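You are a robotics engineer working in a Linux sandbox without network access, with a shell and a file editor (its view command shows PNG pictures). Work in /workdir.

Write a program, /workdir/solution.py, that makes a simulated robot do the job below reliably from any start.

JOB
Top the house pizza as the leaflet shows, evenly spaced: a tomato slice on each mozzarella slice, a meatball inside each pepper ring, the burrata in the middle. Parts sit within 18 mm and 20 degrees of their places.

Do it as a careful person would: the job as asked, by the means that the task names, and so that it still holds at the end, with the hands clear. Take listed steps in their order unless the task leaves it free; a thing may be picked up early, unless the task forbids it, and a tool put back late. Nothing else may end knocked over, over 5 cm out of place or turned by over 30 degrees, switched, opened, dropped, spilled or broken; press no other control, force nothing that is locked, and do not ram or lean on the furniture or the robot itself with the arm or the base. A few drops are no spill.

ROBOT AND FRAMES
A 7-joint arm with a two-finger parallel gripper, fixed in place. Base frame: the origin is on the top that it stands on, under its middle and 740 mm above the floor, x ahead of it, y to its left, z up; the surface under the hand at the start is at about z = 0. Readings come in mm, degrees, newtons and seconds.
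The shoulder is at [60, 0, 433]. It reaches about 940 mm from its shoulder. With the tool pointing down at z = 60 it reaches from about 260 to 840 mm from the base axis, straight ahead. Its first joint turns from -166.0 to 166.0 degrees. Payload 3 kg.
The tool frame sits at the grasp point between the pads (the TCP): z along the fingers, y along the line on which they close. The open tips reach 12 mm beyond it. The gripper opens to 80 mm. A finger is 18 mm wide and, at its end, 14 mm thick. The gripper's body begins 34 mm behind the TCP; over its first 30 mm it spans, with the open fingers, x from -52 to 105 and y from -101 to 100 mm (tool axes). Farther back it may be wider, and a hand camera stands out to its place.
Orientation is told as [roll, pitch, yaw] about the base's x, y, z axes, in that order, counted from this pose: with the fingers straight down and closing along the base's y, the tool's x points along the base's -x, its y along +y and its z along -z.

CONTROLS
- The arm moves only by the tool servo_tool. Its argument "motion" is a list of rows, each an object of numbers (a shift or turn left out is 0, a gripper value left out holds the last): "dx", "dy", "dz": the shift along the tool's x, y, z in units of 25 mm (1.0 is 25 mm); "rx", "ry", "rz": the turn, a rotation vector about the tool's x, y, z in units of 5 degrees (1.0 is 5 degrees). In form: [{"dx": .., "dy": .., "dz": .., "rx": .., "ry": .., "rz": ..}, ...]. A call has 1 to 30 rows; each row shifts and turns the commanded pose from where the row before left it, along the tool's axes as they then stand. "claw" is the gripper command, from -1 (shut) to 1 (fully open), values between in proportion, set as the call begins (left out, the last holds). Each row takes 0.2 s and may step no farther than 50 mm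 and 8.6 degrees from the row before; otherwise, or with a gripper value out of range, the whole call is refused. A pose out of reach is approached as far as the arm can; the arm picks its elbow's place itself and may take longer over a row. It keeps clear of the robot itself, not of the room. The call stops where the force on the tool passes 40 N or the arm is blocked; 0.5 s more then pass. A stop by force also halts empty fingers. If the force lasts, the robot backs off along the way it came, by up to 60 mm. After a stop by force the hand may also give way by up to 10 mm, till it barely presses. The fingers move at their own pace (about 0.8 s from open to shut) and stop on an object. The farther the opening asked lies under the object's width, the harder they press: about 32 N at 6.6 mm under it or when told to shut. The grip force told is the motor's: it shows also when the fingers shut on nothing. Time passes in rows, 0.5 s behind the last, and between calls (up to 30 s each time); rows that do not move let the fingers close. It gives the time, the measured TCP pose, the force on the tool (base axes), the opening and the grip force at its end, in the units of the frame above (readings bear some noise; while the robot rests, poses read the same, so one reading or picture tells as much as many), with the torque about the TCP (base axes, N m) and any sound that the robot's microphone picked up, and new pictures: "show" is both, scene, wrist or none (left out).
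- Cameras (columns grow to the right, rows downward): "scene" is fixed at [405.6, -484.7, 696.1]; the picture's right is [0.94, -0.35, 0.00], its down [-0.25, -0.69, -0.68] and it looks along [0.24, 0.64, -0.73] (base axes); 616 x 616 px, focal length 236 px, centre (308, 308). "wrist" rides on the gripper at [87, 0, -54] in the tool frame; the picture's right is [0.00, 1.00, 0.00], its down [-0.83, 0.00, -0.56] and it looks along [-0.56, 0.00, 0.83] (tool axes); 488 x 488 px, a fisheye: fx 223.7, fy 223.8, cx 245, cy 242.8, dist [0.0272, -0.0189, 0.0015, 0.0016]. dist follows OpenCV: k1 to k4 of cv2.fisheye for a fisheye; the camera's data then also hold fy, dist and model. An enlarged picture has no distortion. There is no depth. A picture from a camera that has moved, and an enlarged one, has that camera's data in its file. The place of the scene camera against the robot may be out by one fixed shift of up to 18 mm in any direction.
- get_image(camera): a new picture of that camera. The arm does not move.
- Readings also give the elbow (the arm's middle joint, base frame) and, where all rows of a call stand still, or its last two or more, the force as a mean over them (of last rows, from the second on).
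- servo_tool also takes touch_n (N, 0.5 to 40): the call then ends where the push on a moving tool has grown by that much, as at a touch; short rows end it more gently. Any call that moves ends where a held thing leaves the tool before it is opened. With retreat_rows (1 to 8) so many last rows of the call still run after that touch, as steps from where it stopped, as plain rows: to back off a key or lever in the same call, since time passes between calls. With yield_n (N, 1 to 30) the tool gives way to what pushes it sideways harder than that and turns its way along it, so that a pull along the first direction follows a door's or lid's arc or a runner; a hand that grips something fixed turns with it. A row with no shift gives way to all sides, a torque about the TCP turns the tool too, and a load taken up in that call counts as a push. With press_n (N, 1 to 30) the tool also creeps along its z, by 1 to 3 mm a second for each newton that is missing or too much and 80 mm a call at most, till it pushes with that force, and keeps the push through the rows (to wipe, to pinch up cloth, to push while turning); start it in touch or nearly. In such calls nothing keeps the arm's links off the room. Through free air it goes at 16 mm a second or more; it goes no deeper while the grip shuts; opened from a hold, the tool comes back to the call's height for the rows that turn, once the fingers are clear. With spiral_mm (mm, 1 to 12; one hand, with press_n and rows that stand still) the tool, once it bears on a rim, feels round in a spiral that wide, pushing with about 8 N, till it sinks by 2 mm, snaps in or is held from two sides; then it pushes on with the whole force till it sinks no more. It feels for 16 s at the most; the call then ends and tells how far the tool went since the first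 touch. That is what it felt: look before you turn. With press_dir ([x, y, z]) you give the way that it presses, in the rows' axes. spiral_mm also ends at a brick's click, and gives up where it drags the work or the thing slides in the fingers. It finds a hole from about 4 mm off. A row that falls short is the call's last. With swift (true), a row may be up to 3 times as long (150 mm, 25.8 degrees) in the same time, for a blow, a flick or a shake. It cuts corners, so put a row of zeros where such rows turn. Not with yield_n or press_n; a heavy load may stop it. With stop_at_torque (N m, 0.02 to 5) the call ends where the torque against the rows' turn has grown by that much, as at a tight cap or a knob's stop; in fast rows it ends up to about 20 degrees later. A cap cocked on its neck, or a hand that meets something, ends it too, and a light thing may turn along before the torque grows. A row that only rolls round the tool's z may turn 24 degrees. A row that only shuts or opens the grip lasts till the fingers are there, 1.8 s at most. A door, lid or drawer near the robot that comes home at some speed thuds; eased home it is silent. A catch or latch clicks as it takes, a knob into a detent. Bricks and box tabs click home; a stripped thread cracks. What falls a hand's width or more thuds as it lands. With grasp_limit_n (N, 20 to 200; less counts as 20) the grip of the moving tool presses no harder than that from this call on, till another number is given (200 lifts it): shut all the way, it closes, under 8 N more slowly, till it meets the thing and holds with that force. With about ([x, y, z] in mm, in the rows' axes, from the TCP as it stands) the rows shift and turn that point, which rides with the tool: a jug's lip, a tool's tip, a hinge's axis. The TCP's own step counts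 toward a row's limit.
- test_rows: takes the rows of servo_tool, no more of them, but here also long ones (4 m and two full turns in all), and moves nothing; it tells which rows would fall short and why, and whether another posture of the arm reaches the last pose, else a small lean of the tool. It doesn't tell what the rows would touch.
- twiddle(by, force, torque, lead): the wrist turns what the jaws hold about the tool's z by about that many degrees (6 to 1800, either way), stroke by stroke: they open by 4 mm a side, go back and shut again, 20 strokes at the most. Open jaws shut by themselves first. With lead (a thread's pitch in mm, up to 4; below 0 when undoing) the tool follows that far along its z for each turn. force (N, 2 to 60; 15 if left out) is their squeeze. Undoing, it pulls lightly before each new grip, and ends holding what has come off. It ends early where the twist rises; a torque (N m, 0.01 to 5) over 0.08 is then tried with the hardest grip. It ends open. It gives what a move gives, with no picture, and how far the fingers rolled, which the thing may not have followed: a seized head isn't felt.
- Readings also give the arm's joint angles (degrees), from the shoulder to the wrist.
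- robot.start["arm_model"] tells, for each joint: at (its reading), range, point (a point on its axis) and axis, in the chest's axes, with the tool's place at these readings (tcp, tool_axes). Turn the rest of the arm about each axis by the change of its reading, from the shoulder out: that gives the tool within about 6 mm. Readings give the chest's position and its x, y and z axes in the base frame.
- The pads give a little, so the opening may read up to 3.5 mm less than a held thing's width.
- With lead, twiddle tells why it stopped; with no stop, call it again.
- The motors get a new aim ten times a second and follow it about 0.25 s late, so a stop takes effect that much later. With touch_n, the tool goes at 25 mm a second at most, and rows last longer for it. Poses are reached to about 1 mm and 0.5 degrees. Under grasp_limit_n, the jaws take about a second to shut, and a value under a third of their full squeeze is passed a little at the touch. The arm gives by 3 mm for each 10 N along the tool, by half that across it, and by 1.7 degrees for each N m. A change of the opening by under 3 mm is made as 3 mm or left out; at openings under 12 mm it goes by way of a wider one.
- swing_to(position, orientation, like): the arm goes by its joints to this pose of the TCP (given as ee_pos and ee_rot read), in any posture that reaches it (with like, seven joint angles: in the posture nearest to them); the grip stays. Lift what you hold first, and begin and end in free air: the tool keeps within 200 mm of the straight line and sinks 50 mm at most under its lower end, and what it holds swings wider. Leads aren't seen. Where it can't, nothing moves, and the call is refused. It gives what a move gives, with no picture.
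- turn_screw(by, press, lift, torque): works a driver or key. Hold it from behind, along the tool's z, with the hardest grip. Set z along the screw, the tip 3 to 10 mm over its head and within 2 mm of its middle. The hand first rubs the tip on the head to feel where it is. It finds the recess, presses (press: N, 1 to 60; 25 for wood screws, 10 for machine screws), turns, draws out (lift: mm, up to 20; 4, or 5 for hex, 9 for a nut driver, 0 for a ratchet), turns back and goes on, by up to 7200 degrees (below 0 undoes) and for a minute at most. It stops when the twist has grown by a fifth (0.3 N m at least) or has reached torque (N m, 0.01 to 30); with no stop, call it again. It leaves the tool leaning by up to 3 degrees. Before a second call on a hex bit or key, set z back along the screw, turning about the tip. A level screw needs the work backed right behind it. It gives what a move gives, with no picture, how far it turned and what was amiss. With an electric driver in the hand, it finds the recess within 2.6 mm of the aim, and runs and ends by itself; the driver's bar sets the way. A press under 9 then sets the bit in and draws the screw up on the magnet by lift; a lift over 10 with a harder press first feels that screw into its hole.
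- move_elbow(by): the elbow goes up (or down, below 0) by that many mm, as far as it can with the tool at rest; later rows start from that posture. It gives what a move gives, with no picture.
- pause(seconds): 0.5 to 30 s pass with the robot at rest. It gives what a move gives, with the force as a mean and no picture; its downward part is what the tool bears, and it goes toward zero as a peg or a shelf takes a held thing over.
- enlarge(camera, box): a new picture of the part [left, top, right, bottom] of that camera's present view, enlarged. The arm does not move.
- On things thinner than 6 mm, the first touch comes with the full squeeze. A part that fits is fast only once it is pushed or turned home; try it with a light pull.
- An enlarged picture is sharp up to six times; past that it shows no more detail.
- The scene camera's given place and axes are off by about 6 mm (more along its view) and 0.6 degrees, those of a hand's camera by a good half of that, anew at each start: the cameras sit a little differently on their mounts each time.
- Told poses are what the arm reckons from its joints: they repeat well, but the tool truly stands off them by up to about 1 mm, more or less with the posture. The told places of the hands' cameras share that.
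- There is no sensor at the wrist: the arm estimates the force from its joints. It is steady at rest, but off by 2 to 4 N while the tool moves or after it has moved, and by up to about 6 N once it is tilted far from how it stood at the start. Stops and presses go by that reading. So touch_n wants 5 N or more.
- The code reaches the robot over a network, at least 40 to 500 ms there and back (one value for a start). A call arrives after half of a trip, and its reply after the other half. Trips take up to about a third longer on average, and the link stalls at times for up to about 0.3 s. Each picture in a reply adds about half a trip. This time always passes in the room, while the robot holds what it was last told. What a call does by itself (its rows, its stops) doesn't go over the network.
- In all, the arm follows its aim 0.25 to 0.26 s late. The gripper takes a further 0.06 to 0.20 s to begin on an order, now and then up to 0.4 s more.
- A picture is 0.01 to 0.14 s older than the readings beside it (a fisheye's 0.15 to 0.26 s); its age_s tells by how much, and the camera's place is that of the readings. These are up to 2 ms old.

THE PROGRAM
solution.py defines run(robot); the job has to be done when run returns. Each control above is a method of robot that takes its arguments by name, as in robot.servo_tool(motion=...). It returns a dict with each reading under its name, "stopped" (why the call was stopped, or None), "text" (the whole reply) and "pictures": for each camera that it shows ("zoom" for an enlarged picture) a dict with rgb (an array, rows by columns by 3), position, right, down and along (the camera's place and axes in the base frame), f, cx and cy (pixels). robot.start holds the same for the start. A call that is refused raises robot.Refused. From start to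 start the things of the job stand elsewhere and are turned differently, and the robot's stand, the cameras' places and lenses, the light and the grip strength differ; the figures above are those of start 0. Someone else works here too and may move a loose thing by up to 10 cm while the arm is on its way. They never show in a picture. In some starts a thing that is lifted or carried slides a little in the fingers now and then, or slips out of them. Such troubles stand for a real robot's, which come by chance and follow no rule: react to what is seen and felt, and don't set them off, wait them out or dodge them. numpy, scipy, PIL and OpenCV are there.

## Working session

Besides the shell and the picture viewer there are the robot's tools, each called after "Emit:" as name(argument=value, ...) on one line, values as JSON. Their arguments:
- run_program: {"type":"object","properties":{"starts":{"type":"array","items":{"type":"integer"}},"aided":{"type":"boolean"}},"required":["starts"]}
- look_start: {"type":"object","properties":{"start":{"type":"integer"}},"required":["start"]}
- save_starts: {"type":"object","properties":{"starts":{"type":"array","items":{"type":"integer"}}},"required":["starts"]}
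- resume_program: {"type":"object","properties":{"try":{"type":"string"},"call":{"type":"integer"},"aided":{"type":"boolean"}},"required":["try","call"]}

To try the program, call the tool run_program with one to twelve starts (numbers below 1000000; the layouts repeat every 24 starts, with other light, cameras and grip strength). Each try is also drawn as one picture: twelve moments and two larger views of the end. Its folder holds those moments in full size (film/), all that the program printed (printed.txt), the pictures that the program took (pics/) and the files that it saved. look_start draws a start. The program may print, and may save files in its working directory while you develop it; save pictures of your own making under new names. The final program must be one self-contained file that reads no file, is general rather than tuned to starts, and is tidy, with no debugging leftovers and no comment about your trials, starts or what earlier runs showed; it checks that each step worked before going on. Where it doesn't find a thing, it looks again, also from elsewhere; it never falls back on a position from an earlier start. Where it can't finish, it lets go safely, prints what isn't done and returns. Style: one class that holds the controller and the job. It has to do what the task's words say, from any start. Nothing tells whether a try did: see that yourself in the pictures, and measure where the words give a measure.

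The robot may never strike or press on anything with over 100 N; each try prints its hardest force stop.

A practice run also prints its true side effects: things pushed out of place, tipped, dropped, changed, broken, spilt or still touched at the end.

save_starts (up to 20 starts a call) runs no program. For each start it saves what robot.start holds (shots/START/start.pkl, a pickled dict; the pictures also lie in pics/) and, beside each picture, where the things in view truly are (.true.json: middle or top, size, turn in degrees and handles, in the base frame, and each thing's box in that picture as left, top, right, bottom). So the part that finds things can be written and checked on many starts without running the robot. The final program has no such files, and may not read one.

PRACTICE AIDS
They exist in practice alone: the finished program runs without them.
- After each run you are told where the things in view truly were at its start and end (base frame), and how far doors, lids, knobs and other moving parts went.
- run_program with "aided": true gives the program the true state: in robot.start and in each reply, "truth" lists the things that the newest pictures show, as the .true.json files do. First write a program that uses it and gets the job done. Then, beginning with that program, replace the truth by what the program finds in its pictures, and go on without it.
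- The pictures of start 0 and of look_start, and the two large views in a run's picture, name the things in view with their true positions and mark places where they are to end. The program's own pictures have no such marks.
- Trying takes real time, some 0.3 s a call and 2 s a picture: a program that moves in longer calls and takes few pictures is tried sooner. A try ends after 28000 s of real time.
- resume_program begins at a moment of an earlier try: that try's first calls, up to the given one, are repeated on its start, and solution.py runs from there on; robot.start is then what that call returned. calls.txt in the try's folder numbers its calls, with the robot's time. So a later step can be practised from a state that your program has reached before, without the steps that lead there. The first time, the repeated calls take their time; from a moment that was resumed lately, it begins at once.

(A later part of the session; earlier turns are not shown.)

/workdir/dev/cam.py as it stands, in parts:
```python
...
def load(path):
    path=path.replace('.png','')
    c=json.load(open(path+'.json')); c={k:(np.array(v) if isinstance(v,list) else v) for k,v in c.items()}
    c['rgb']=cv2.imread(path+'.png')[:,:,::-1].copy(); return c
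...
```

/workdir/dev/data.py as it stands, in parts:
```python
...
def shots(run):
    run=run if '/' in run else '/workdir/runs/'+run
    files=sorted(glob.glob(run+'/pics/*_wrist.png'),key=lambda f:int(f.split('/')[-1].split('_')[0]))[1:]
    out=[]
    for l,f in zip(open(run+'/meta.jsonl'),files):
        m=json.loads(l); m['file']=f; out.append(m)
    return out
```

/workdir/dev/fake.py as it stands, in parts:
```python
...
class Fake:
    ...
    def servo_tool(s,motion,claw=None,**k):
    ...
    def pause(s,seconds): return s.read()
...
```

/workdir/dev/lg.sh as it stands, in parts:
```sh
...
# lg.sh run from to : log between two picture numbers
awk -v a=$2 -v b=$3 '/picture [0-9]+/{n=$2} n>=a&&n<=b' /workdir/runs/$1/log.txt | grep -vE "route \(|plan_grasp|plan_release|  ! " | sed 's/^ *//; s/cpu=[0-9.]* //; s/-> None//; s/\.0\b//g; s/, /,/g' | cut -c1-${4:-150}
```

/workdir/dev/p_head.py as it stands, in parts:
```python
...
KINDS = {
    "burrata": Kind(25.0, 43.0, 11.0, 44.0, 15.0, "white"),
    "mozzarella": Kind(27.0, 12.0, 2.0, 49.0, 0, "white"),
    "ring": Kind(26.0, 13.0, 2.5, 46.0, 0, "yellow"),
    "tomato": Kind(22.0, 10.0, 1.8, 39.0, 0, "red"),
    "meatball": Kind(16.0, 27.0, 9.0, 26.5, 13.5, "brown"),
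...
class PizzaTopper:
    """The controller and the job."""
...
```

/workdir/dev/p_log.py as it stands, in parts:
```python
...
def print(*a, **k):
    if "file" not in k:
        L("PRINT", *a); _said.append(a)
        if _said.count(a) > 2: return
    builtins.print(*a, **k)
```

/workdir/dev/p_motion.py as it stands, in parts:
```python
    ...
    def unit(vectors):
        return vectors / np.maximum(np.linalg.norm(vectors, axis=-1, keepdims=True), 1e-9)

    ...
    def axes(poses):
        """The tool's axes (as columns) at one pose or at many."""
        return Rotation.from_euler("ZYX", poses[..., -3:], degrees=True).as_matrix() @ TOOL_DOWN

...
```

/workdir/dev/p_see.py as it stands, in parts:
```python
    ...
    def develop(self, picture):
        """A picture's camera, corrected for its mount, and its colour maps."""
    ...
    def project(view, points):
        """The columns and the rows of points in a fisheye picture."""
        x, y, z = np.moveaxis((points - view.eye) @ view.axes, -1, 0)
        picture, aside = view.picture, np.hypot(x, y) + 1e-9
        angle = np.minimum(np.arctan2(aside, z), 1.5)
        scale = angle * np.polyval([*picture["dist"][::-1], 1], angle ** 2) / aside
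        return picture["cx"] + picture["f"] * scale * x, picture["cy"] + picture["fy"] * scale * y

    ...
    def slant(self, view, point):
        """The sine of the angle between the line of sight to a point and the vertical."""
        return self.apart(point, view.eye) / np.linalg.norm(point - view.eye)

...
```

```bash
cd /workdir; for r in 018_start14 017_start46 016_start9 016_start8 015_start4; do echo == $r; grep -nE "lower|set_opening|wait|check_hold" runs/$r/log.txt | sed 's/cpu=[0-9.]* //; s/-> None//; s/  */ /g' | grep -B1 -A4 -E "set_opening \((49|39)\.[05]\) +w=(4[1-7]|3[2-7])" | cut -c1-190; done
```

```text
== 018_start14
70: lower ([669.9, 491.1, 27.1, 172.5, 8.0, 0.0]) -> 0.8 w=68.0 g=0.1 F=[0.9, -0.2, -1.0] j=[33, 82, 13, 47, -25, 48, -122]
71: set_opening (49.0) w=47.0 g=3.0 F=[1.5, 0.0, -0.7]
72: wait (2.0) w=48.5 g=1.4 F=[1.6, -0.3, -0.5]
73: check_hold () w=48.5 g=1.4 F=[1.6, -0.3, -0.5]
74: check_hold () w=48.5 g=1.4 F=[1.5, -0.7, -0.8]
79: check_hold () w=48.5 g=1.5 F=[-0.4, 0.0, -1.9]
--
260: lower ([811.4, 359.6, 28.6, 195.0, 28.0, 0.0]) -> 0.7 w=59.2 g=0.1 F=[0.0, -0.6, -0.9] j=[20, 87, 9, 45, -31, 22, -150]
261: set_opening (39.0) w=33.2 g=1.6 F=[0.3, -0.9, -0.4]
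262: wait (2.0) w=39.2 g=0.9 F=[0.4, -0.8, -0.1]
263: check_hold () w=39.2 g=0.9 F=[0.4, -0.8, -0.1]
264: check_hold () w=39.2 g=0.7 F=[0.4, -1.1, -1.9]
269: check_hold () w=39.2 g=1.0 F=[1.1, -0.4, -2.4]
--
293: lower ([718.4, 438.2, 26.9, 195.0, 8.0, 0.0]) -> 1.3 w=58.2 g=0.1 F=[-0.4, -1.6, -2.1] j=[31, 82, 7, 46, -13, 44, -155]
294: set_opening (39.0) w=32.2 g=12.8 F=[-0.1, -1.2, -1.8]
295: wait (2.0) w=39.0 g=0.4 F=[-0.2, -1.2, -2.1]
296: set_opening (35.9) w=29.0 g=13.4 F=[-0.4, -1.1, -1.6]
297: wait (1.0) w=35.8 g=0.7 F=[-0.3, -1.0, -1.9]
298: check_hold () w=35.8 g=0.7 F=[-0.3, -1.0, -1.9]
== 017_start46
56: lower ([378.0, 54.0, 26.0, 37.5, 0.0]) -> 0.7 w=67.6 g=0.0 F=[-0.1, -0.9, 0.2] j=[4, 40, 9, 156, 21, -16, -46]
57: set_opening (49.5) w=44.3 g=8.9 F=[-0.2, -0.9, 1.0]
58: wait (2.0) w=49.6 g=2.3 F=[0.0, -0.9, 0.2]
59: picture 13 pick/check_hold [377.4, 54.2, 111.0, 37.8, 0.0]
60: check_hold () w=49.9 g=0.9 F=[-0.5, 0.1, 0.3]
64: picture 14 put/check_hold [546.2, 69.9, 122.8, 47.7, 0.1]
--
111: lower ([580.0, -159.0, 14.0, 15.0, 0.0]) -> 0.7 w=67.9 g=0.0 F=[0.2, -1.1, -0.7] j=[-6, 50, -7, 118, 25, 14, -51]
112: set_opening (49.5) w=44.6 g=9.6 F=[0.1, -0.9, -0.6]
113: wait (2.0) w=50.5 g=3.1 F=[0.2, -0.9, -0.6]
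114: picture 23 pick/check_hold [580.9, -158.8, 99.7, 15.4, 0.3]
115: set_opening (80) w=80.0 g=0.1 F=[0.8, -1.0, 1.0]
116: ! check_hold Setback the mozzarella is not in the hand
--
315: lower ([379.0, -69.0, 25.8, 15.0, 0.0]) -> 1.0 w=58.0 g=0.1 F=[0.9, -1.2, 0.4] j=[-13, 40, 2, 156, 4, -16, -31]
316: set_opening (39.5) w=35.6 g=11.7 F=[0.9, -1.2, 0.8]
317: wait (2.0) w=40.0 g=1.4 F=[0.8, -1.3, 0.8]
318: picture 57 pick/check_hold [378.9, -69.4, 110.6, 15.1, 0.0]
319: check_hold () w=39.4 g=2.0 F=[0.1, -1.0, 0.3]
323: picture 58 put/check_hold [639.8, 151.7, 133.6, 12.2, 0.0]
== 016_start9
57: lower ([753.0, 228.0, 26.0, 45.0, 0.0]) -> 1.4 w=67.6 g=0.1 F=[0.7, 0.9, -0.1] j=[6, 71, 17, 68, -24, 44, -16]
58: set_opening (49.5) w=47.6 g=3.7 F=[0.9, 0.9, 1.0]
59: wait (2.0) w=49.9 g=0.8 F=[0.8, 0.7, -0.1]
60: picture 13 pick/check_hold [752.7, 228.3, 111.1, 44.9, 0.0]
61: check_hold () w=49.9 g=1.4 F=[0.4, 0.3, -0.7]
65: picture 14 put/check_hold [570.1, 215.0, 122.9, 60.1, -0.1]
--
87: lower ([692.0, 291.0, 26.0, 52.5, 0.0]) -> 0.6 w=67.9 g=0.1 F=[0.8, 0.3, -0.5] j=[10, 66, 18, 80, -27, 38, -13]
88: set_opening (49.5) w=43.2 g=10.0 F=[1.4, -0.2, 0.1]
89: wait (2.0) w=49.7 g=1.2 F=[1.3, 0.0, 0.1]
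90: picture 18 pick/check_hold [692.4, 290.8, 110.6, 52.8, 0.0]
91: check_hold () w=49.7 g=1.0 F=[0.1, 0.0, -0.5]
95: picture 19 put/check_hold [495.0, 117.5, 122.7, 41.9, -0.1]
--
238: lower ([793.0, 298.0, 26.9, 187.5, 8.0]) -> 0.5 w=59.3 g=0.1 F=[-0.8, 0.5, 1.7] j=[13, 84, 20, 45, -29, 46, -155]
239: set_opening (39.5) w=33.3 g=12.3 F=[0.6, 0.0, 0.0]
240: wait (2.0) w=39.5 g=1.3 F=[1.1, 0.2, -0.7]
241: picture 44 pick/check_hold [781.6, 297.2, 110.5, 187.5, 7.8]
242: check_hold () w=39.5 g=0.7 F=[-0.1, 0.0, -0.9]
246: picture 45 put/check_hold [563.0, 223.5, 134.0, 138.4, 7.9]
== 016_start8
89: lower ([317.0, 205.0, 26.0, 67.5, 0.0]) -> 1.2 w=67.6 g=0.0 F=[1.6, -0.8, 1.4] j=[32, 40, 12, 154, 30, -16, -55]
90: set_opening (49.5) w=42.8 g=0.5 F=[1.5, -0.7, 2.2]
91: wait (2.0) w=49.6 g=1.0 F=[1.5, -0.5, 2.1]
92: picture 19 pick/check_hold [318.0, 205.2, 111.6, 67.4, 0.0]
93: check_hold () w=49.6 g=1.0 F=[1.5, -1.4, -0.8]
97: picture 20 put/check_hold [361.0, 445.2, 121.3, 60.2, 0.0]
--
297: lower ([520.0, 283.0, 13.8, 60.0, 0.0]) -> 1.0 w=57.8 g=0.1 F=[0.3, 0.0, 1.5] j=[26, 49, 4, 119, -14, 12, -18]
298: set_opening (39.5) w=37.0 g=3.5 F=[0.4, -0.1, 1.7]
299: wait (2.0) w=39.7 g=1.8 F=[0.6, 0.1, 1.9]
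300: picture 54 pick/check_hold [520.2, 283.2, 99.7, 59.7, -0.1]
301: check_hold () w=39.7 g=1.9 F=[2.0, 0.3, 0.4]
305: picture 55 put/check_hold [238.5, 425.4, 136.1, 102.1, 0.2]
== 015_start4
66: lower ([317.0, 305.0, 26.0, 82.5, 0.0]) -> 0.6 w=67.8 g=0.0 F=[1.2, -0.6, 1.0]
68: set_opening (49.5) w=47.4 g=2.2 F=[1.2, -0.6, 0.8]
69: wait (2.0) w=48.9 g=1.2 F=[0.9, -0.5, 0.9]
70: picture 13 pick/check_hold [316.5, 305.6, 111.2, 82.4, -0.2]
71: check_hold () w=48.9 g=2.0 F=[0.5, -1.2, 0.5]
75: picture 14 put/check_hold [341.1, 437.3, 121.1, 96.4, 0.1]
--
334: lower ([397.0, 204.0, 25.8, 60.0, 0.0]) -> 1.3 w=57.6 g=0.0 F=[0.3, -0.2, 1.5]
336: set_opening (39.5) w=37.2 g=3.0 F=[0.4, -0.1, 1.7]
337: wait (2.0) w=39.3 g=1.6 F=[0.2, -0.2, 1.7]
338: picture 58 pick/check_hold [397.3, 203.8, 110.7, 60.0, -0.1]
339: check_hold () w=39.3 g=1.8 F=[-0.2, 0.3, 1.2]
343: picture 59 put/check_hold [340.8, 438.0, 134.9, 59.9, 0.0]
```

```bash
cd /workdir; head -5 runs/018_start14/calls.txt | cut -c1-200; grep -n "claw" runs/018_start14/calls.txt | cut -c1-170 | sed -n '1,40p'; cat runs/018_start14/printed.txt | tail -20 | cut -c1-250
```

```text
1 1.3 s servo_tool
2 2.1 s servo_tool
3 4.4 s servo_tool
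4 5.2 s servo_tool
5 7.3 s servo_tool
Setback: the burrata is not as it seemed.
Setback: the tomato is not in the hand.
Setback: the meatball is not as it seemed.
Setback: the tomato is not as it seemed.
Setback: the tomato is not as it seemed.
The pizza is topped.
END bu4 mo1 mo2 mo3 ri2 ri3 ri2 to3 to3 to12 me3 me4 me1 t 637.9 cpu 41
```

```bash
cd /workdir; grep -nE "> (pick|put)|picture" runs/018_start14/log.txt | sed -n '1,200p' | grep -B3 -A6 "pick (<tomato" | cut -c1-140 | head -40; awk '{printf "%s:%s:%s ", $1,$2,substr($4,1,2)}' runs/018_start14/calls.txt | tr ' ' '\n' | grep -B2 -A1 ":pa" | tr '\n' ' '
```

```text
232: > put () t=308.8
237:      picture 33 put/look [510.8, 265.1, 122.8, -48.0, 0.3, 0.2]
245:      picture 34 put/look_at/look [576.9, 209.7, 165.0, -40.1, 0.4, -0.1]
249: > pick (<tomato [813.7, 360.0, 17.0]>) t=328.7
254:      picture 35 pick/look_at/look [731.6, 330.5, 133.3, 200.0, -0.1, -0.1]
257:      picture 36 pick/look [772.4, 348.9, 103.9, 195.1, 28.4, 0.2]
265: > put () t=358.6
270:      picture 37 put/look [538.0, 296.9, 128.0, 162.3, 28.1, 0.6]
279:      picture 38 put/look_at/look [498.2, 313.1, 176.3, 160.2, 0.1, 0.0]
282: > pick (<tomato [718.7, 437.5, 17.0]>) t=377.6
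286:      picture 39 pick/look_at/look [637.1, 408.0, 132.2, 199.9, -0.2, 0.1]
290:      picture 40 pick/look [706.3, 435.2, 111.7, 195.0, 8.1, 0.1]
300: > put () t=400.6
307:      picture 41 look [477.9, 192.4, 134.4, 198.2, 8.0, 0.1]
310: > pick (<tomato [459.4, 497.5, 5.0]>) t=406.1
314:      picture 42 pick/look_at/look [473.8, 584.1, 121.7, 80.0, -0.1, 0.1]
318:      picture 43 pick/look [459.4, 498.7, 98.6, 82.4, 0.1, 0.1]
326: > put () t=430.1
330:      picture 44 put/look [611.5, 163.7, 134.2, 131.6, 0.3, 0.3]
338:      picture 45 put/look_at/look [545.2, 217.2, 176.0, 140.2, -0.1, -0.2]
342: > pick (<meatball [341.8, 41.1, 25.5]>) t=448.2
--
379:      picture 50 pick/look_at/look [267.5, 290.0, 129.2, 120.2, -0.1, 0.4]
383:      picture 51 pick/look [311.7, 215.5, 106.1, 112.6, -0.1, -0.2]
386:      picture 52 look [311.7, 215.5, 106.1, 112.6, -0.1, -0.2]
388: > pick (<tomato [479.3, 194.8, 40.0]>) t=501.5
392:      picture 53 pick/look_at/look [522.7, 270.6, 156.4, 60.1, 0.2, -0.3]
395:      picture 54 look [522.7, 270.5, 156.4, 60.1, 0.2, -0.3]
398: > pick (<meatball [403.2, -11.0, 25.5]>) t=506.2
403:      picture 55 pick/look_at/look [484.9, 20.8, 141.1, 19.8, 0.0, 0.0]
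406:      picture 56 pick/look [404.9, -12.5, 117.5, 30.1, 0.0, 0.0]
414: > put () t=529.9
418:      picture 57 put/look [630.9, 231.9, 134.8, 30.1, 0.0, 0.0]
426:      picture 58 put/look_at/look [438.6, 188.6, 161.3, 39.8, 0.3, 0.2]
428: > pick (<tomato [479.4, 195.9, 40.0]>) t=550.3
432:      picture 59 pick/look_at/look [522.8, 271.2, 155.8, 59.9, 0.2, 0.1]
436:      picture 60 pick/look [479.9, 196.2, 133.1, 52.8, -0.1, -0.1]
439:      picture 61 look [479.8, 196.2, 133.1, 52.8, -0.1, -0.1]
442: > pick (<meatball [372.1, 132.3, 25.5]>) t=557.9
446:      picture 62 pick/look_at/look [415.2, 207.0, 141.2, 59.9, -0.2, -0.1]
30:56.7:se 31:58.0:se 32:60.6:pa 33:62.0:se -- 60:105.8:se 61:106.9:se 62:109.5:pa 63:110.7:se -- 87:149.0:se 88:150.0:se 89:152.6:pa 90:153.3:se -- 112:185.5:se 113:186.7:se 114:189.3:pa 115:190.8:se -- 138:225.8:se 139:227.0:se 140:229.6:pa 141:230.8:se -- 162:263.4:se 163:265.2:se 164:267.8:pa 165:269.2:se -- 186:301.6:se 187:303.3:se 188:305.9:pa 189:307.1:se -- 216:351.9:se 217:353.2:se 218:355.8:pa 219:357.0:se -- 242:391.1:se 243:392.3:se 244:394.9:pa 245:395.9:se 246:397.6:pa 247:399.0:se -- 263:423.3:se 264:424.5:se 265:427.1:pa 266:428.5:se -- 290:466.9:se 291:468.1:se 292:470.7:pa 293:471.9:se -- 325:523.0:se 326:524.2:se 327:526.8:pa 328:528.2:se -- 356:571.4:se 357:572.6:se 358:575.2:pa 359:576.6:se -- 381:610.5:se 382:612.0:se 383:614.6:pa 384:616.0:se 
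```

```bash
cd /workdir; cat > solution.py <<'E'
def run(robot):
    def claw(w): return w/40-1
    def s(r): return f"{r.get('time_s')}:{r.get('width')}/{r.get('grasp_force')}"
    r=robot.test_rows(motion=[{"dz":-0.1}]); print(list(r.keys()), r['text'][:200])
    r=robot.get_image(camera="wrist"); print(list(r.keys()), r['text'][:300])
    for k in range(6):
        out=[]
        r=robot.servo_tool(motion=[{"dx":0.002}] if k%2==0 else [{}],claw=claw(39)); out.append(s(r))
        for i in range(5):
            r=robot.get_image(camera="wrist") if k<2 else robot.pause(seconds=0.5)
            out.append(s(r))
        r=robot.pause(seconds=1.0); out.append(s(r))
        r=robot.servo_tool(motion=[{}],claw=claw(58)); out.append(s(r))
        print(k,' '.join(out))
E
```

```text
(no output)
```

Emit:
resume_program(try="018_start14", call=242)

```text
start 14: the program ran to its end; ended at 439 s after 50 calls; force stops 0; side effects: hp tomato2 broken; hp tomato3 broken; picture: runs/019_start14/film.png
truly, at the start (base frame, mm): mozzarella slice middle [670.0, 492.0, 18.0], turned -33.0 degrees; mozzarella slice middle [692.0, 362.0, 18.0], turned -55.0 degrees; mozzarella slice middle [753.0, 299.0, 18.0], turned -96.0 degrees; vine tomato slice middle [460.0, 499.0, 5.0], turned 107.0 degrees; vine tomato slice middle [719.0, 439.0, 17.0], turned 141.0 degrees; vine tomato slice middle [815.0, 361.0, 17.0], turned 6.0 degrees; yellow pepper ring middle [352.0, 147.0, 19.0], turned 2.0 degrees; yellow pepper ring middle [415.0, 85.0, 19.0], turned 85.0 degrees; yellow pepper ring middle [476.0, 22.0, 19.0], turned -138.0 degrees; beef meatball middle [313.0, 216.0, 14.0], turned -123.0 degrees; beef meatball middle [343.0, 42.0, 26.0], turned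 122.0 degrees; beef meatball middle [405.0, -11.0, 26.0], turned -112.0 degrees; burrata middle [473.0, -127.0, 26.0], turned -59.0 degrees; sauced pizza middle [562.0, 216.0, 21.0], turned -135.0 degrees; house pizza leaflet middle [792.0, 30.0, 133.0], turned -134.0 degrees; topping board middle [566.0, 212.0, 6.0], turned -135.0 degrees
truly, at the end (base frame, mm): mozzarella slice middle [490.0, 196.0, 29.0], turned -36.0 degrees; mozzarella slice middle [612.0, 164.0, 29.0], turned -1.0 degrees; mozzarella slice middle [581.0, 284.0, 29.0], turned -93.0 degrees; vine tomato slice middle [460.0, 499.0, 5.0], turned 107.0 degrees; vine tomato slice middle [719.0, 439.0, 17.0], turned 140.0 degrees; vine tomato slice middle [582.0, 283.0, 40.0], turned -30.0 degrees; yellow pepper ring middle [542.0, 145.0, 30.0], turned 14.0 degrees; yellow pepper ring middle [511.0, 264.0, 30.0], turned -8.0 degrees; yellow pepper ring middle [632.0, 233.0, 30.0], turned -157.0 degrees; beef meatball middle [313.0, 216.0, 14.0], turned -123.0 degrees; beef meatball middle [343.0, 42.0, 26.0], turned 122.0 degrees; beef meatball middle [405.0, -11.0, 26.0], turned -112.0 degrees; burrata middle [562.0, 212.0, 45.0], turned -62.0 degrees; sauced pizza middle [562.0, 216.0, 21.0], turned -135.0 degrees; topping board middle [566.0, 212.0, 6.0], turned -135.0 degrees; house pizza leaflet middle [792.0, 30.0, 133.0], turned -134.0 degrees
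['stopped', 'text', 'every row is in reach', 'pictures'] every row is in reach
['stopped', 'text', 'taken', 'pictures'] taken
0 392.6:32.5/13.3 None:None/None None:None/None None:None/None None:None/None None:None/None 395.1:39.0/0.5 396.3:58.0/0.1
1 397.8:37.0/1.5 None:None/None None:None/None None:None/None None:None/None None:None/None 400.4:38.5/0.9 401.4:58.5/0.0
2 402.6:37.5/1.6 403.7:37.2/1.4 404.8:37.2/1.2 405.9:37.2/1.4 407.1:37.2/1.4 408.2:37.2/1.3 409.8:37.2/1.0 411.0:58.2/0.1
3 412.0:37.5/3.4 413.1:37.2/1.8 414.2:37.2/1.6 415.4:37.2/1.4 416.5:37.2/1.0 417.6:37.2/1.2 419.2:37.2/1.2 420.2:58.2/0.1
4 421.4:37.2/1.9 422.5:37.2/1.6 423.6:37.2/1.4 424.8:37.2/1.5 425.9:37.2/1.3 427.0:37.2/1.7 428.6:37.2/1.6 429.8:58.2/0.0
5 430.8:37.5/2.3 431.9:37.2/1.2 433.1:37.2/1.1 434.2:37.2/1.1 435.3:37.2/1.5 436.4:37.2/1.0 438.0:37.2/1.8 439.2:58.2/0.0
```

```bash
cd /workdir; cat > solution.py <<'E'
def run(robot):
    def claw(w): return w/40-1
    def s(r): return f"{r.get('time_s')}:{r.get('width')}/{r.get('grasp_force')}"
    for seq in ((49,46,42.9,39.8),(50,47,44,41),(46,40),(39,)):
        for w in seq:
            out=[]
            r=robot.servo_tool(motion=[{"dx":0.002}],claw=claw(w)); out.append(s(r))
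            for i in range(2 if w<45 else 0):
                r=robot.pause(seconds=0.5); out.append(s(r))
            print(w,' '.join(out))
        r=robot.servo_tool(motion=[{}],claw=claw(58),show="wrist")
        print([(t['size']) for t in r['truth'] if 'tomato' in t['name']])
E
```

```text
(no output)
```

Emit:
resume_program(try="018_start14", call=242, aided=true)

```text
start 14: the program ran to its end; ended at 422 s after 27 calls; force stops 0; side effects: hp tomato2 broken; hp tomato3 broken; picture: runs/020_start14/film.png
truly, at the start (base frame, mm): mozzarella slice middle [670.0, 492.0, 18.0], turned -33.0 degrees; mozzarella slice middle [692.0, 362.0, 18.0], turned -55.0 degrees; mozzarella slice middle [753.0, 299.0, 18.0], turned -96.0 degrees; vine tomato slice middle [460.0, 499.0, 5.0], turned 107.0 degrees; vine tomato slice middle [719.0, 439.0, 17.0], turned 141.0 degrees; vine tomato slice middle [815.0, 361.0, 17.0], turned 6.0 degrees; yellow pepper ring middle [352.0, 147.0, 19.0], turned 2.0 degrees; yellow pepper ring middle [415.0, 85.0, 19.0], turned 85.0 degrees; yellow pepper ring middle [476.0, 22.0, 19.0], turned -138.0 degrees; beef meatball middle [313.0, 216.0, 14.0], turned -123.0 degrees; beef meatball middle [343.0, 42.0, 26.0], turned 122.0 degrees; beef meatball middle [405.0, -11.0, 26.0], turned -112.0 degrees; burrata middle [473.0, -127.0, 26.0], turned -59.0 degrees; sauced pizza middle [562.0, 216.0, 21.0], turned -135.0 degrees; house pizza leaflet middle [792.0, 30.0, 133.0], turned -134.0 degrees; topping board middle [566.0, 212.0, 6.0], turned -135.0 degrees
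truly, at the end (base frame, mm): mozzarella slice middle [490.0, 196.0, 29.0], turned -36.0 degrees; mozzarella slice middle [612.0, 164.0, 29.0], turned -1.0 degrees; mozzarella slice middle [581.0, 284.0, 29.0], turned -93.0 degrees; vine tomato slice middle [460.0, 499.0, 5.0], turned 107.0 degrees; vine tomato slice middle [720.0, 439.0, 17.0], turned 141.0 degrees; vine tomato slice middle [582.0, 283.0, 40.0], turned -30.0 degrees; yellow pepper ring middle [542.0, 145.0, 30.0], turned 14.0 degrees; yellow pepper ring middle [511.0, 264.0, 30.0], turned -8.0 degrees; yellow pepper ring middle [632.0, 233.0, 30.0], turned -157.0 degrees; beef meatball middle [313.0, 216.0, 14.0], turned -123.0 degrees; beef meatball middle [343.0, 42.0, 26.0], turned 122.0 degrees; beef meatball middle [405.0, -11.0, 26.0], turned -112.0 degrees; burrata middle [562.0, 212.0, 45.0], turned -62.0 degrees; sauced pizza middle [562.0, 216.0, 21.0], turned -135.0 degrees; topping board middle [566.0, 212.0, 6.0], turned -135.0 degrees; house pizza leaflet middle [792.0, 30.0, 133.0], turned -134.0 degrees
49 392.1:49.2/0.0
46 393.4:46.2/0.0
42.9 394.7:43.2/0.2 395.8:43.2/0.5 397.0:43.2/0.7
39.8 397.9:38.0/2.6 399.1:39.2/19.5 400.2:40.2/0.0
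[[44.0, 44.0, 10.0], [44.0, 44.0, 10.0], [44.0, 44.0, 10.0]]
50 402.3:50.2/0.1
47 403.6:47.2/0.1
44 404.9:44.2/0.2 406.1:44.2/0.0 407.2:44.2/0.0
41 408.5:41.2/0.1 409.6:41.2/0.1 410.7:41.2/0.0
[[44.0, 44.0, 10.0], [44.0, 44.0, 10.0], [44.0, 44.0, 10.0]]
46 412.8:46.2/0.0
40 414.6:41.0/0.1 415.7:41.0/0.0 416.9:41.0/0.0
[[44.0, 44.0, 10.0], [44.0, 44.0, 10.0], [44.0, 44.0, 10.0]]
39 419.1:39.0/0.5 420.3:39.0/0.6 421.4:39.0/1.1
[[44.0, 44.0, 10.0], [44.0, 44.0, 10.0], [44.0, 44.0, 10.0]]
```

```bash
cd /workdir; for r in runs/01[5-8]_*; do echo -n "$r "; awk '{if($4=="pause") printf "%d:%.1f ", $1, $2-p; p=$2}' $r/calls.txt | cut -c1-130; echo; done; for r in runs/01[5-8]_*; do echo -n "${r:5} "; grep -A1 -E "set_opening \((49|39)\.[05]\)" $r/log.txt | grep -oE "w=[0-9.]+ g=[0-9.]+" | sed 's/w=//; s/ g=/\//' | paste -d'>' - - | tr '\n' ' '; echo; done
```

```text
runs/015_start1 21:2.7 46:2.7 71:2.7 98:2.7 125:2.7 150:2.7 175:2.7 199:2.7 224:2.7 249:2.7 274:2.7 300:2.8 325:2.7 

runs/015_start4 27:2.7 52:2.7 77:2.7 102:2.7 129:2.7 154:2.7 179:2.7 195:2.7 219:2.7 244:2.7 269:2.7 295:2.7 322:2.7 349:2.8 

runs/016_start10 24:2.7 49:2.7 74:2.8 101:2.8 126:2.7 151:2.8 177:2.7 201:2.8 219:2.7 244:2.8 271:2.7 298:2.7 323:2.7 348:2.8 

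runs/016_start14 25:2.6 52:2.6 79:2.6 104:2.6 129:2.6 154:2.6 179:2.6 195:2.6 219:2.6 

runs/016_start22 23:3.0 48:3.0 

runs/016_start5 
runs/016_start8 24:2.5 49:2.5 76:2.5 101:2.6 128:2.6 153:2.6 178:2.5 204:2.5 229:2.6 254:2.5 280:2.6 306:2.6 331:2.5 

runs/016_start9 27:2.7 52:2.6 77:2.6 102:2.7 130:2.6 155:2.7 180:2.7 204:2.7 229:2.6 254:2.6 279:2.6 304:2.7 329:2.6 

runs/017_start29 
runs/017_start38 32:2.7 63:2.8 92:2.8 117:2.7 142:2.6 167:2.7 183:2.7 210:2.7 238:2.7 

runs/017_start46 28:2.6 56:2.6 74:2.6 99:2.6 115:2.6 141:2.6 168:2.6 193:2.6 221:2.6 246:2.6 271:2.6 297:2.6 325:2.6 

runs/017_start69 27:2.6 52:2.6 79:2.6 104:2.6 133:2.6 158:2.6 185:2.6 216:2.6 243:2.6 269:2.6 301:2.6 326:2.6 355:2.6 375:2.6 

runs/018_start14 32:2.6 62:2.6 89:2.6 114:2.6 140:2.6 164:2.6 188:2.6 218:2.6 244:2.6 246:1.7 265:2.6 292:2.6 327:2.6 358:2.6 383:2.6 

runs/018_start2 26:2.7 35:1.7 61:2.9 63:1.7 

runs/018_start22 28:3.0 56:3.0 81:3.0 83:2.0 97:3.0 121:3.0 147:3.1 172:3.0 198:3.0 221:2.9 246:3.0 271:3.0 298:2.9 328:3.0 354:3.0 

runs/018_start5 36:2.7 62:2.6 87:2.6 112:2.7 137:2.7 162:2.7 186:2.7 210:2.6 212:1.7 226:2.7 252:2.7 276:2.7 304:2.7 330:2.7 355:2.7 

015_start1 49.9/2.2>49.8/1.5 50.1/1.4>49.4/1.0 49.9/1.5>49.9/1.1 39.5/1.1>39.7/1.7 40.2/2.3>40.0/1.5 39.4/1.6>39.5/1.3 39.2/0.1>39.0/0.0 39.4/0.0> 
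015_start4 47.4/2.2>48.9/1.2 49.2/1.0>49.5/1.3 49.8/1.7>49.8/1.7 39.3/0.4>39.6/0.8 38.7/2.5>39.6/1.3 37.2/3.0>39.3/1.6 38.7/0.0>38.7/0.2 39.0/0.1> 
016_start10 48.1/1.8>48.1/2.5 49.6/2.0>49.6/1.3 50.0/1.1>49.8/1.1 39.9/1.8>39.9/1.2 39.9/1.3>39.9/1.5 39.1/2.2>39.1/2.1 39.3/2.2>39.1/2.4 38.9/0.0>38.6/0.1 39.1/0.1> 
016_start14 49.5/1.1>49.5/1.6 49.0/1.9>49.0/1.8 48.2/1.9>48.2/1.5 38.0/2.9>38.0/3.6 
016_start22 50.1/1.1>50.1/1.3 
016_start5 
016_start8 49.8/1.1>49.8/1.4 42.8/0.5>49.6/1.0 49.8/1.8>49.8/1.1 39.5/1.6>39.5/2.0 39.9/1.4>39.9/1.2 37.0/3.5>39.7/1.8 39.3/0.1>38.6/0.1 38.9/0.1> 
016_start9 47.6/3.7>49.9/0.8 43.2/10.0>49.7/1.2 49.1/3.7>48.6/1.8 33.3/12.3>39.5/1.3 39.5/0.0>39.8/0.8 38.7/1.7>38.7/2.1 38.7/0.1>39.0/0.0 38.7/0.2> 
017_start29 
017_start38 49.8/2.2>49.6/1.7 50.2/1.6>50.0/1.1 49.7/2.0>49.6/1.3 40.3/1.5>39.7/0.5 
017_start46 44.3/8.9>49.6/2.3 49.6/2.5>49.6/2.4 44.6/9.6>50.5/3.1 49.3/1.9>49.6/2.7 50.2/1.6>49.9/1.6 38.1/3.3>37.8/3.1 35.6/11.7>40.0/1.4 40.6/1.9>40.3/1.4 39.1/0.1> 
017_start69 49.9/2.1>49.7/0.7 50.1/0.9>50.1/1.6 49.7/1.4>49.5/1.5 39.8/1.9>39.8/1.8 40.2/1.7>40.0/1.2 39.8/1.6>39.8/2.1 38.4/0.1>39.1/0.0 39.3/0.0> 
018_start14 47.0/3.0>48.5/1.4 49.0/2.1>49.0/1.4 49.2/1.5>49.2/1.8 33.2/1.6>39.2/0.9 32.2/12.8>39.0/0.4 39.0/1.9>39.2/1.9 38.8/0.2>38.5/0.1 39.0/0.0>38.8/0.1 
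018_start2 49.6/0.2>49.6/0.0 
018_start22 49.5/1.8>49.3/1.4 49.3/0.1>49.3/0.0 49.4/1.7>49.4/1.5 48.8/0.3>49.1/1.7 39.5/2.6>39.3/1.8 38.7/2.1>38.9/2.2 39.5/1.8>39.5/2.1 39.0/0.0>39.0/0.2 38.9/0.0> 
018_start5 49.1/1.9>49.1/1.4 49.3/1.4>49.3/1.1 47.9/2.9>47.9/1.8 39.4/0.1>39.4/0.1 38.7/5.6>38.9/1.5 39.2/1.9>39.2/1.5 39.2/1.8>39.2/2.6 38.9/0.1>38.7/0.1 39.1/0.0> 
```

```bash
cd /workdir; cat > solution.py <<'E'
def run(robot):
    def claw(w): return w/40-1
    def s(r): return f"{r.get('time_s')}:{r.get('width')}/{r.get('grasp_force')}"
    for seq in ((39.5,),(39.5,),(37,)):
        for w in seq:
            out=[]
            r=robot.servo_tool(motion=[{"dx":0.002}],claw=claw(w),grasp_limit_n=20); out.append(s(r)); t=r['text']
            for i in range(4):
                r=robot.pause(seconds=0.5); out.append(s(r))
            print(w,' '.join(out))
        r=robot.servo_tool(motion=[{}],claw=claw(58))
    print(t)
E
```

```text
(no output)
```

Emit:
resume_program(try="018_start14", call=242)

```text
start 14: the program ran to its end; ended at 414 s after 18 calls; force stops 0; side effects: hp tomato3 broken; picture: runs/021_start14/film.png
truly, at the start (base frame, mm): mozzarella slice middle [670.0, 492.0, 18.0], turned -33.0 degrees; mozzarella slice middle [692.0, 362.0, 18.0], turned -55.0 degrees; mozzarella slice middle [753.0, 299.0, 18.0], turned -96.0 degrees; vine tomato slice middle [460.0, 499.0, 5.0], turned 107.0 degrees; vine tomato slice middle [719.0, 439.0, 17.0], turned 141.0 degrees; vine tomato slice middle [815.0, 361.0, 17.0], turned 6.0 degrees; yellow pepper ring middle [352.0, 147.0, 19.0], turned 2.0 degrees; yellow pepper ring middle [415.0, 85.0, 19.0], turned 85.0 degrees; yellow pepper ring middle [476.0, 22.0, 19.0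], turned -138.0 degrees; beef meatball middle [313.0, 216.0, 14.0], turned -123.0 degrees; beef meatball middle [343.0, 42.0, 26.0], turned 122.0 degrees; beef meatball middle [405.0, -11.0, 26.0], turned -112.0 degrees; burrata middle [473.0, -127.0, 26.0], turned -59.0 degrees; sauced pizza middle [562.0, 216.0, 21.0], turned -135.0 degrees; house pizza leaflet middle [792.0, 30.0, 133.0], turned -134.0 degrees; topping board middle [566.0, 212.0, 6.0], turned -135.0 degrees
truly, at the end (base frame, mm): mozzarella slice middle [490.0, 196.0, 29.0], turned -36.0 degrees; mozzarella slice middle [612.0, 164.0, 29.0], turned -1.0 degrees; mozzarella slice middle [581.0, 284.0, 29.0], turned -93.0 degrees; vine tomato slice middle [460.0, 499.0, 5.0], turned 107.0 degrees; vine tomato slice middle [719.0, 439.0, 17.0], turned 141.0 degrees; vine tomato slice middle [582.0, 283.0, 40.0], turned -30.0 degrees; yellow pepper ring middle [542.0, 145.0, 30.0], turned 14.0 degrees; yellow pepper ring middle [511.0, 264.0, 30.0], turned -8.0 degrees; yellow pepper ring middle [632.0, 233.0, 30.0], turned -157.0 degrees; beef meatball middle [313.0, 216.0, 14.0], turned -123.0 degrees; beef meatball middle [343.0, 42.0, 26.0], turned 122.0 degrees; beef meatball middle [405.0, -11.0, 26.0], turned -112.0 degrees; burrata middle [562.0, 212.0, 45.0], turned -62.0 degrees; sauced pizza middle [562.0, 216.0, 21.0], turned -135.0 degrees; topping board middle [566.0, 212.0, 6.0], turned -135.0 degrees; house pizza leaflet middle [792.0, 30.0, 133.0], turned -134.0 degrees
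39.5 393.1:39.5/1.6 394.3:39.5/1.4 395.4:39.5/2.0 396.6:39.5/1.1 397.7:39.5/1.7
39.5 400.7:39.5/1.1 401.8:39.5/1.7 402.9:39.5/1.6 404.0:39.5/1.2 405.1:39.5/1.5
37 408.4:37.0/3.2 409.6:37.0/3.3 410.7:37.0/3.2 411.8:37.0/3.1 412.9:37.0/3.6
time_s: 408.4
ee_pos: [717.7, 438.0, 25.9]
ee_rot: [0.0, 8.1, -165.0]
contact_force: [-0.6, -1.5, -2.0]
torque: [0.18, -0.22, -0.04]
width: 37.0
grasp_force: 3.2
joint angles: [30.7, 82.4, 6.6, 46.3, -12.8, 44.2, -155.3]
elbow: [334.0, 173.9, 394.0]
joints allow a turn about the tool's z of: [290.0, -60.0]
chest position: [-0.0, -0.0, 432.9]
chest axes: [[1.0, 0.0, 0.0], [0.0, 1.0, 0.0], [0.0, 0.0, 1.0]]
stopped in row 1: the held thing left the tool; the commanded pose is now the measured one
```

```bash
cd /workdir/dev; cat > crop.py <<'E'
"""crop.py kind mintilt run... : crops of a topping, by the truth."""
from bench import *
kind,least=sys.argv[1],float(sys.argv[2]); ims=[]
c=S.PizzaTopper(NS(start={}))
for run in sys.argv[3:]:
    for m in shots(run):
        for t in m['truth'] or []:
            if NAME.get(t['name'])==kind and ((t.get('tilt') or 0)>=least if least else not t.get('tilt')):
                p=cam.load(m['file']); v=c.develop(p); d=np.linalg.norm(np.array(t['centre'])-v.eye)
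                if d<230 and c.slant(v,np.array(t['centre']))<0.6:
                    x,y=c.project(v,np.array(t['centre'],float)); s=200/(S.KINDS[kind].radius*3.0*p['f']/d)
                    im=cv2.warpAffine(p['rgb'][...,::-1],np.array([[s,0,100-s*x],[0,s,100-s*y]]),(200,200),flags=cv2.INTER_CUBIC)
                    cv2.putText(im,f"{run[-2:]} {m['n']} t{t.get('tilt')} d{d:.0f}",(2,12),0,0.4,(0,255,255),1); ims.append(im); last=t
print(len(ims),last)
ims=ims[::max(1,len(ims)//10)][:10]
while len(ims)%5: ims.append(ims[0]*0)
cv2.imwrite(f'/workdir/dev/m_{kind}{int(least)}.png',np.vstack([np.hstack(ims[i:i+5]) for i in range(0,len(ims),5)]))
E
python3 crop.py burrata 40 018_start2; python3 crop.py meatball 40 016_start10;  python3 crop.py meatball 0 018_start5; python3 crop.py burrata 0 018_start5
python3 -c "
import cv2,numpy as np
a=[cv2.imread(f'm_{k}.png') for k in ('burrata40','burrata0','meatball40','meatball0')]
cv2.imwrite('m.png',np.vstack([a[0][:200],a[1][:200],a[2][:400],a[3][:200]]))"; cat bench.py | head -30
```

```text
3 {'name': 'burrata', 'centre': [401.0, 92.0, 33.0], 'size': [50.0, 50.0, 43.0], 'yaw': -161.0, 'tilt': 109, 'foot_top_z': [-3.0, 69.0]}
6 {'name': 'beef meatball', 'centre': [323.0, 420.0, 38.0], 'size': [32.0, 32.0, 27.0], 'yaw': -102.0, 'tilt': 104, 'foot_top_z': [13.0, 63.0]}
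21 {'name': 'beef meatball', 'centre': [378.0, 499.0, 37.0], 'size': [32.0, 32.0, 27.0], 'yaw': -179.0, 'tilt': 0, 'foot_top_z': [23.0, 50.0]}
20 {'name': 'burrata', 'centre': [303.0, 501.0, 45.0], 'size': [50.0, 50.0, 43.0], 'yaw': -134.0, 'tilt': 0, 'foot_top_z': [23.0, 66.0]}
import sys,os,glob,pickle,time; sys.path.insert(0,'/workdir/dev'); from data import *; import cv2
from types import SimpleNamespace as NS
from scipy import optimize
from scipy.spatial.transform import Rotation as Rot
src=''.join(open(f'/workdir/dev/{p}.py').read() for p in('p_head','p_motion','p_see','p_job'))
import types; S=types.ModuleType('S'); exec(compile(src,'sol','exec'),S.__dict__); open('/tmp/sol.py','w').write(src)
def known(run):
    """a controller that knows board, pizza, leaflet and cast from the truth"""
    M=shots(run); c=S.PizzaTopper(NS(start={}))
    for m in M[:8]:
        for t in m['truth']:
            if t['name']=='topping board': c.board=NS(centre=np.r_[t['centre'][:2],0.],yaw=t['yaw'])
            if t['name']=='sauced pizza': c.pizza=np.r_[t['centre'][:2],0.]
            if 'leaflet' in t['name']:
                back=c.heading(t['yaw']+90); c.leaflet=NS(foot=np.r_[t['centre'][:2],0.]-back*96.5,axes=np.c_[c.heading(t['yaw']),back,S.UP])
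    L=[]
    for m in M[2:5]:
        v=c.develop(cam.load(m["file"])); g,(cl,*l)=c.overhead(v,c.board.centre,450,10,v.clear,*np.moveaxis(v.logs,-1,0)); o=c.off_board(g)
        L.append(np.stack(l,-1)[(cl>.99)&(o>15)&(o<90)])
    L=np.vstack(L); L-=L.mean(1,keepdims=True); c.colour_cast=np.median(L,0).astype('f')
    return c,M
def things(m): return [NS(kind=NAME[t['name']],centre=np.array(t['centre'],float),up=S.UP,t=t) for t in m['truth'] if t['name'] in NAME]
RUNS=sorted(glob.glob('/workdir/runs/01[5-7]*'))
```

View /workdir/dev/m.png

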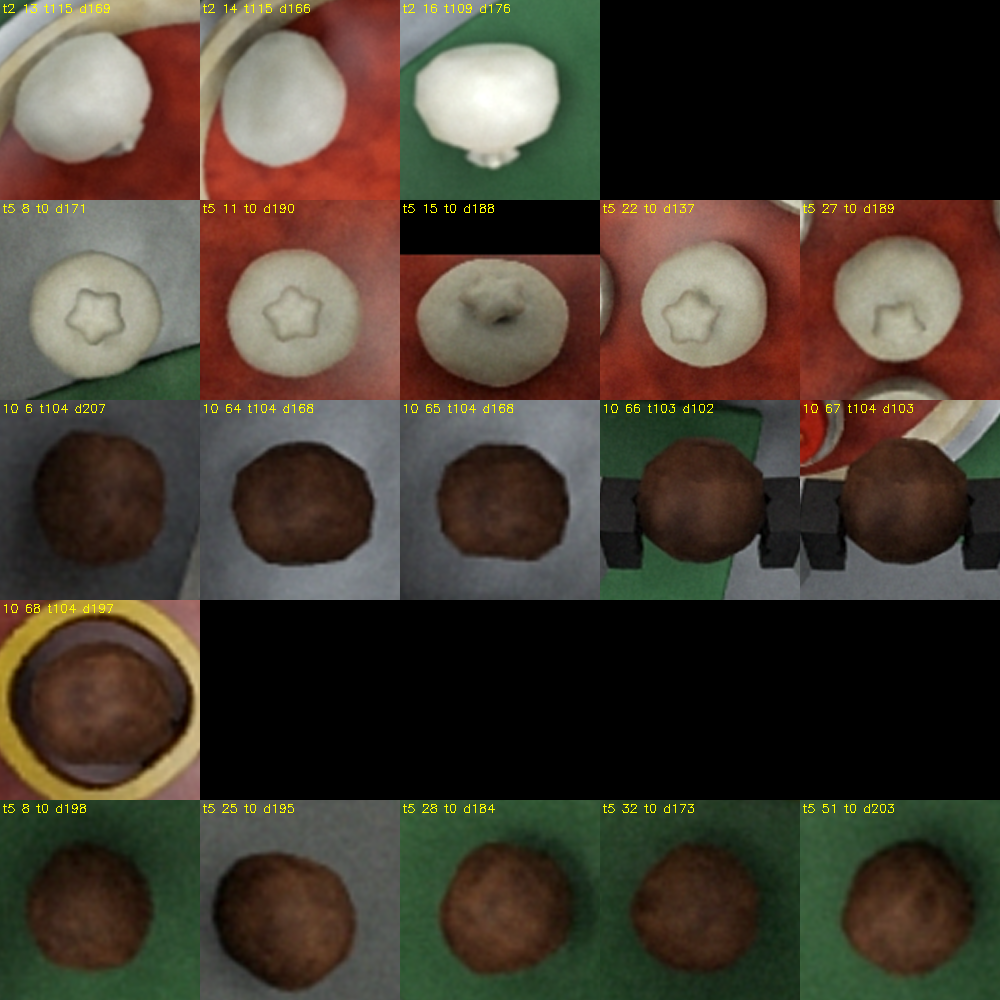

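```bash
cd /workdir/dev; cat > prof.py <<'E'
from bench import *
c=S.PizzaTopper(NS(start={})); ims=[]
for run,n,kind in (('018_start2',16,'burrata'),('016_start10',64,'meatball'),('016_start10',65,'meatball')):
    m=shots(run)[n]; t=max([t for t in m['truth'] if NAME.get(t['name'])==kind],key=lambda t:t.get('tilt') or 0)
    p=cam.load(m['file']); v=c.develop(p); C=np.array(t['centre'],float); s=c.unit(C-v.eye); a=c.unit(np.cross(v.axes[:,1],s)); b=np.cross(s,a)
    ext=30 if kind=='burrata' else 20; l=np.linspace(-ext,ext,420); X,Y=np.meshgrid(l,l); P=C+X[...,None]*a+Y[...,None]*b
    x,y=c.project(v,P); im=cv2.remap(p['rgb'][...,::-1].copy(),x.astype('f'),y.astype('f'),cv2.INTER_CUBIC)
    if kind=='meatball': im=cv2.convertScaleAbs(im,alpha=1.6)
    for g in range(-ext,ext+1,5):
        q=int((g+ext)/2/ext*419)
        for h in range(-ext,ext+1,5): cv2.circle(im,(q,int((h+ext)/2/ext*419)),1,(255,0,0) if g and h else (0,0,255),-1)
    ims.append(im); print(kind,s.round(2),t)
cv2.imwrite('m.png',np.hstack(ims))
E
python3 prof.py
```

```text
burrata [-0.01 -0.01 -1.  ] {'name': 'burrata', 'centre': [401.0, 92.0, 33.0], 'size': [50.0, 50.0, 43.0], 'yaw': -161.0, 'tilt': 109, 'foot_top_z': [-3.0, 69.0]}
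meatball [ 0.    0.01 -1.  ] {'name': 'beef meatball', 'centre': [109.0, 645.0, 15.0], 'size': [32.0, 32.0, 27.0], 'yaw': -101.0, 'tilt': 104, 'foot_top_z': [-10.0, 40.0]}
meatball [ 0.15  0.02 -0.99] {'name': 'beef meatball', 'centre': [109.0, 645.0, 15.0], 'size': [32.0, 32.0, 27.0], 'yaw': -101.0, 'tilt': 104, 'foot_top_z': [-10.0, 40.0]}
```

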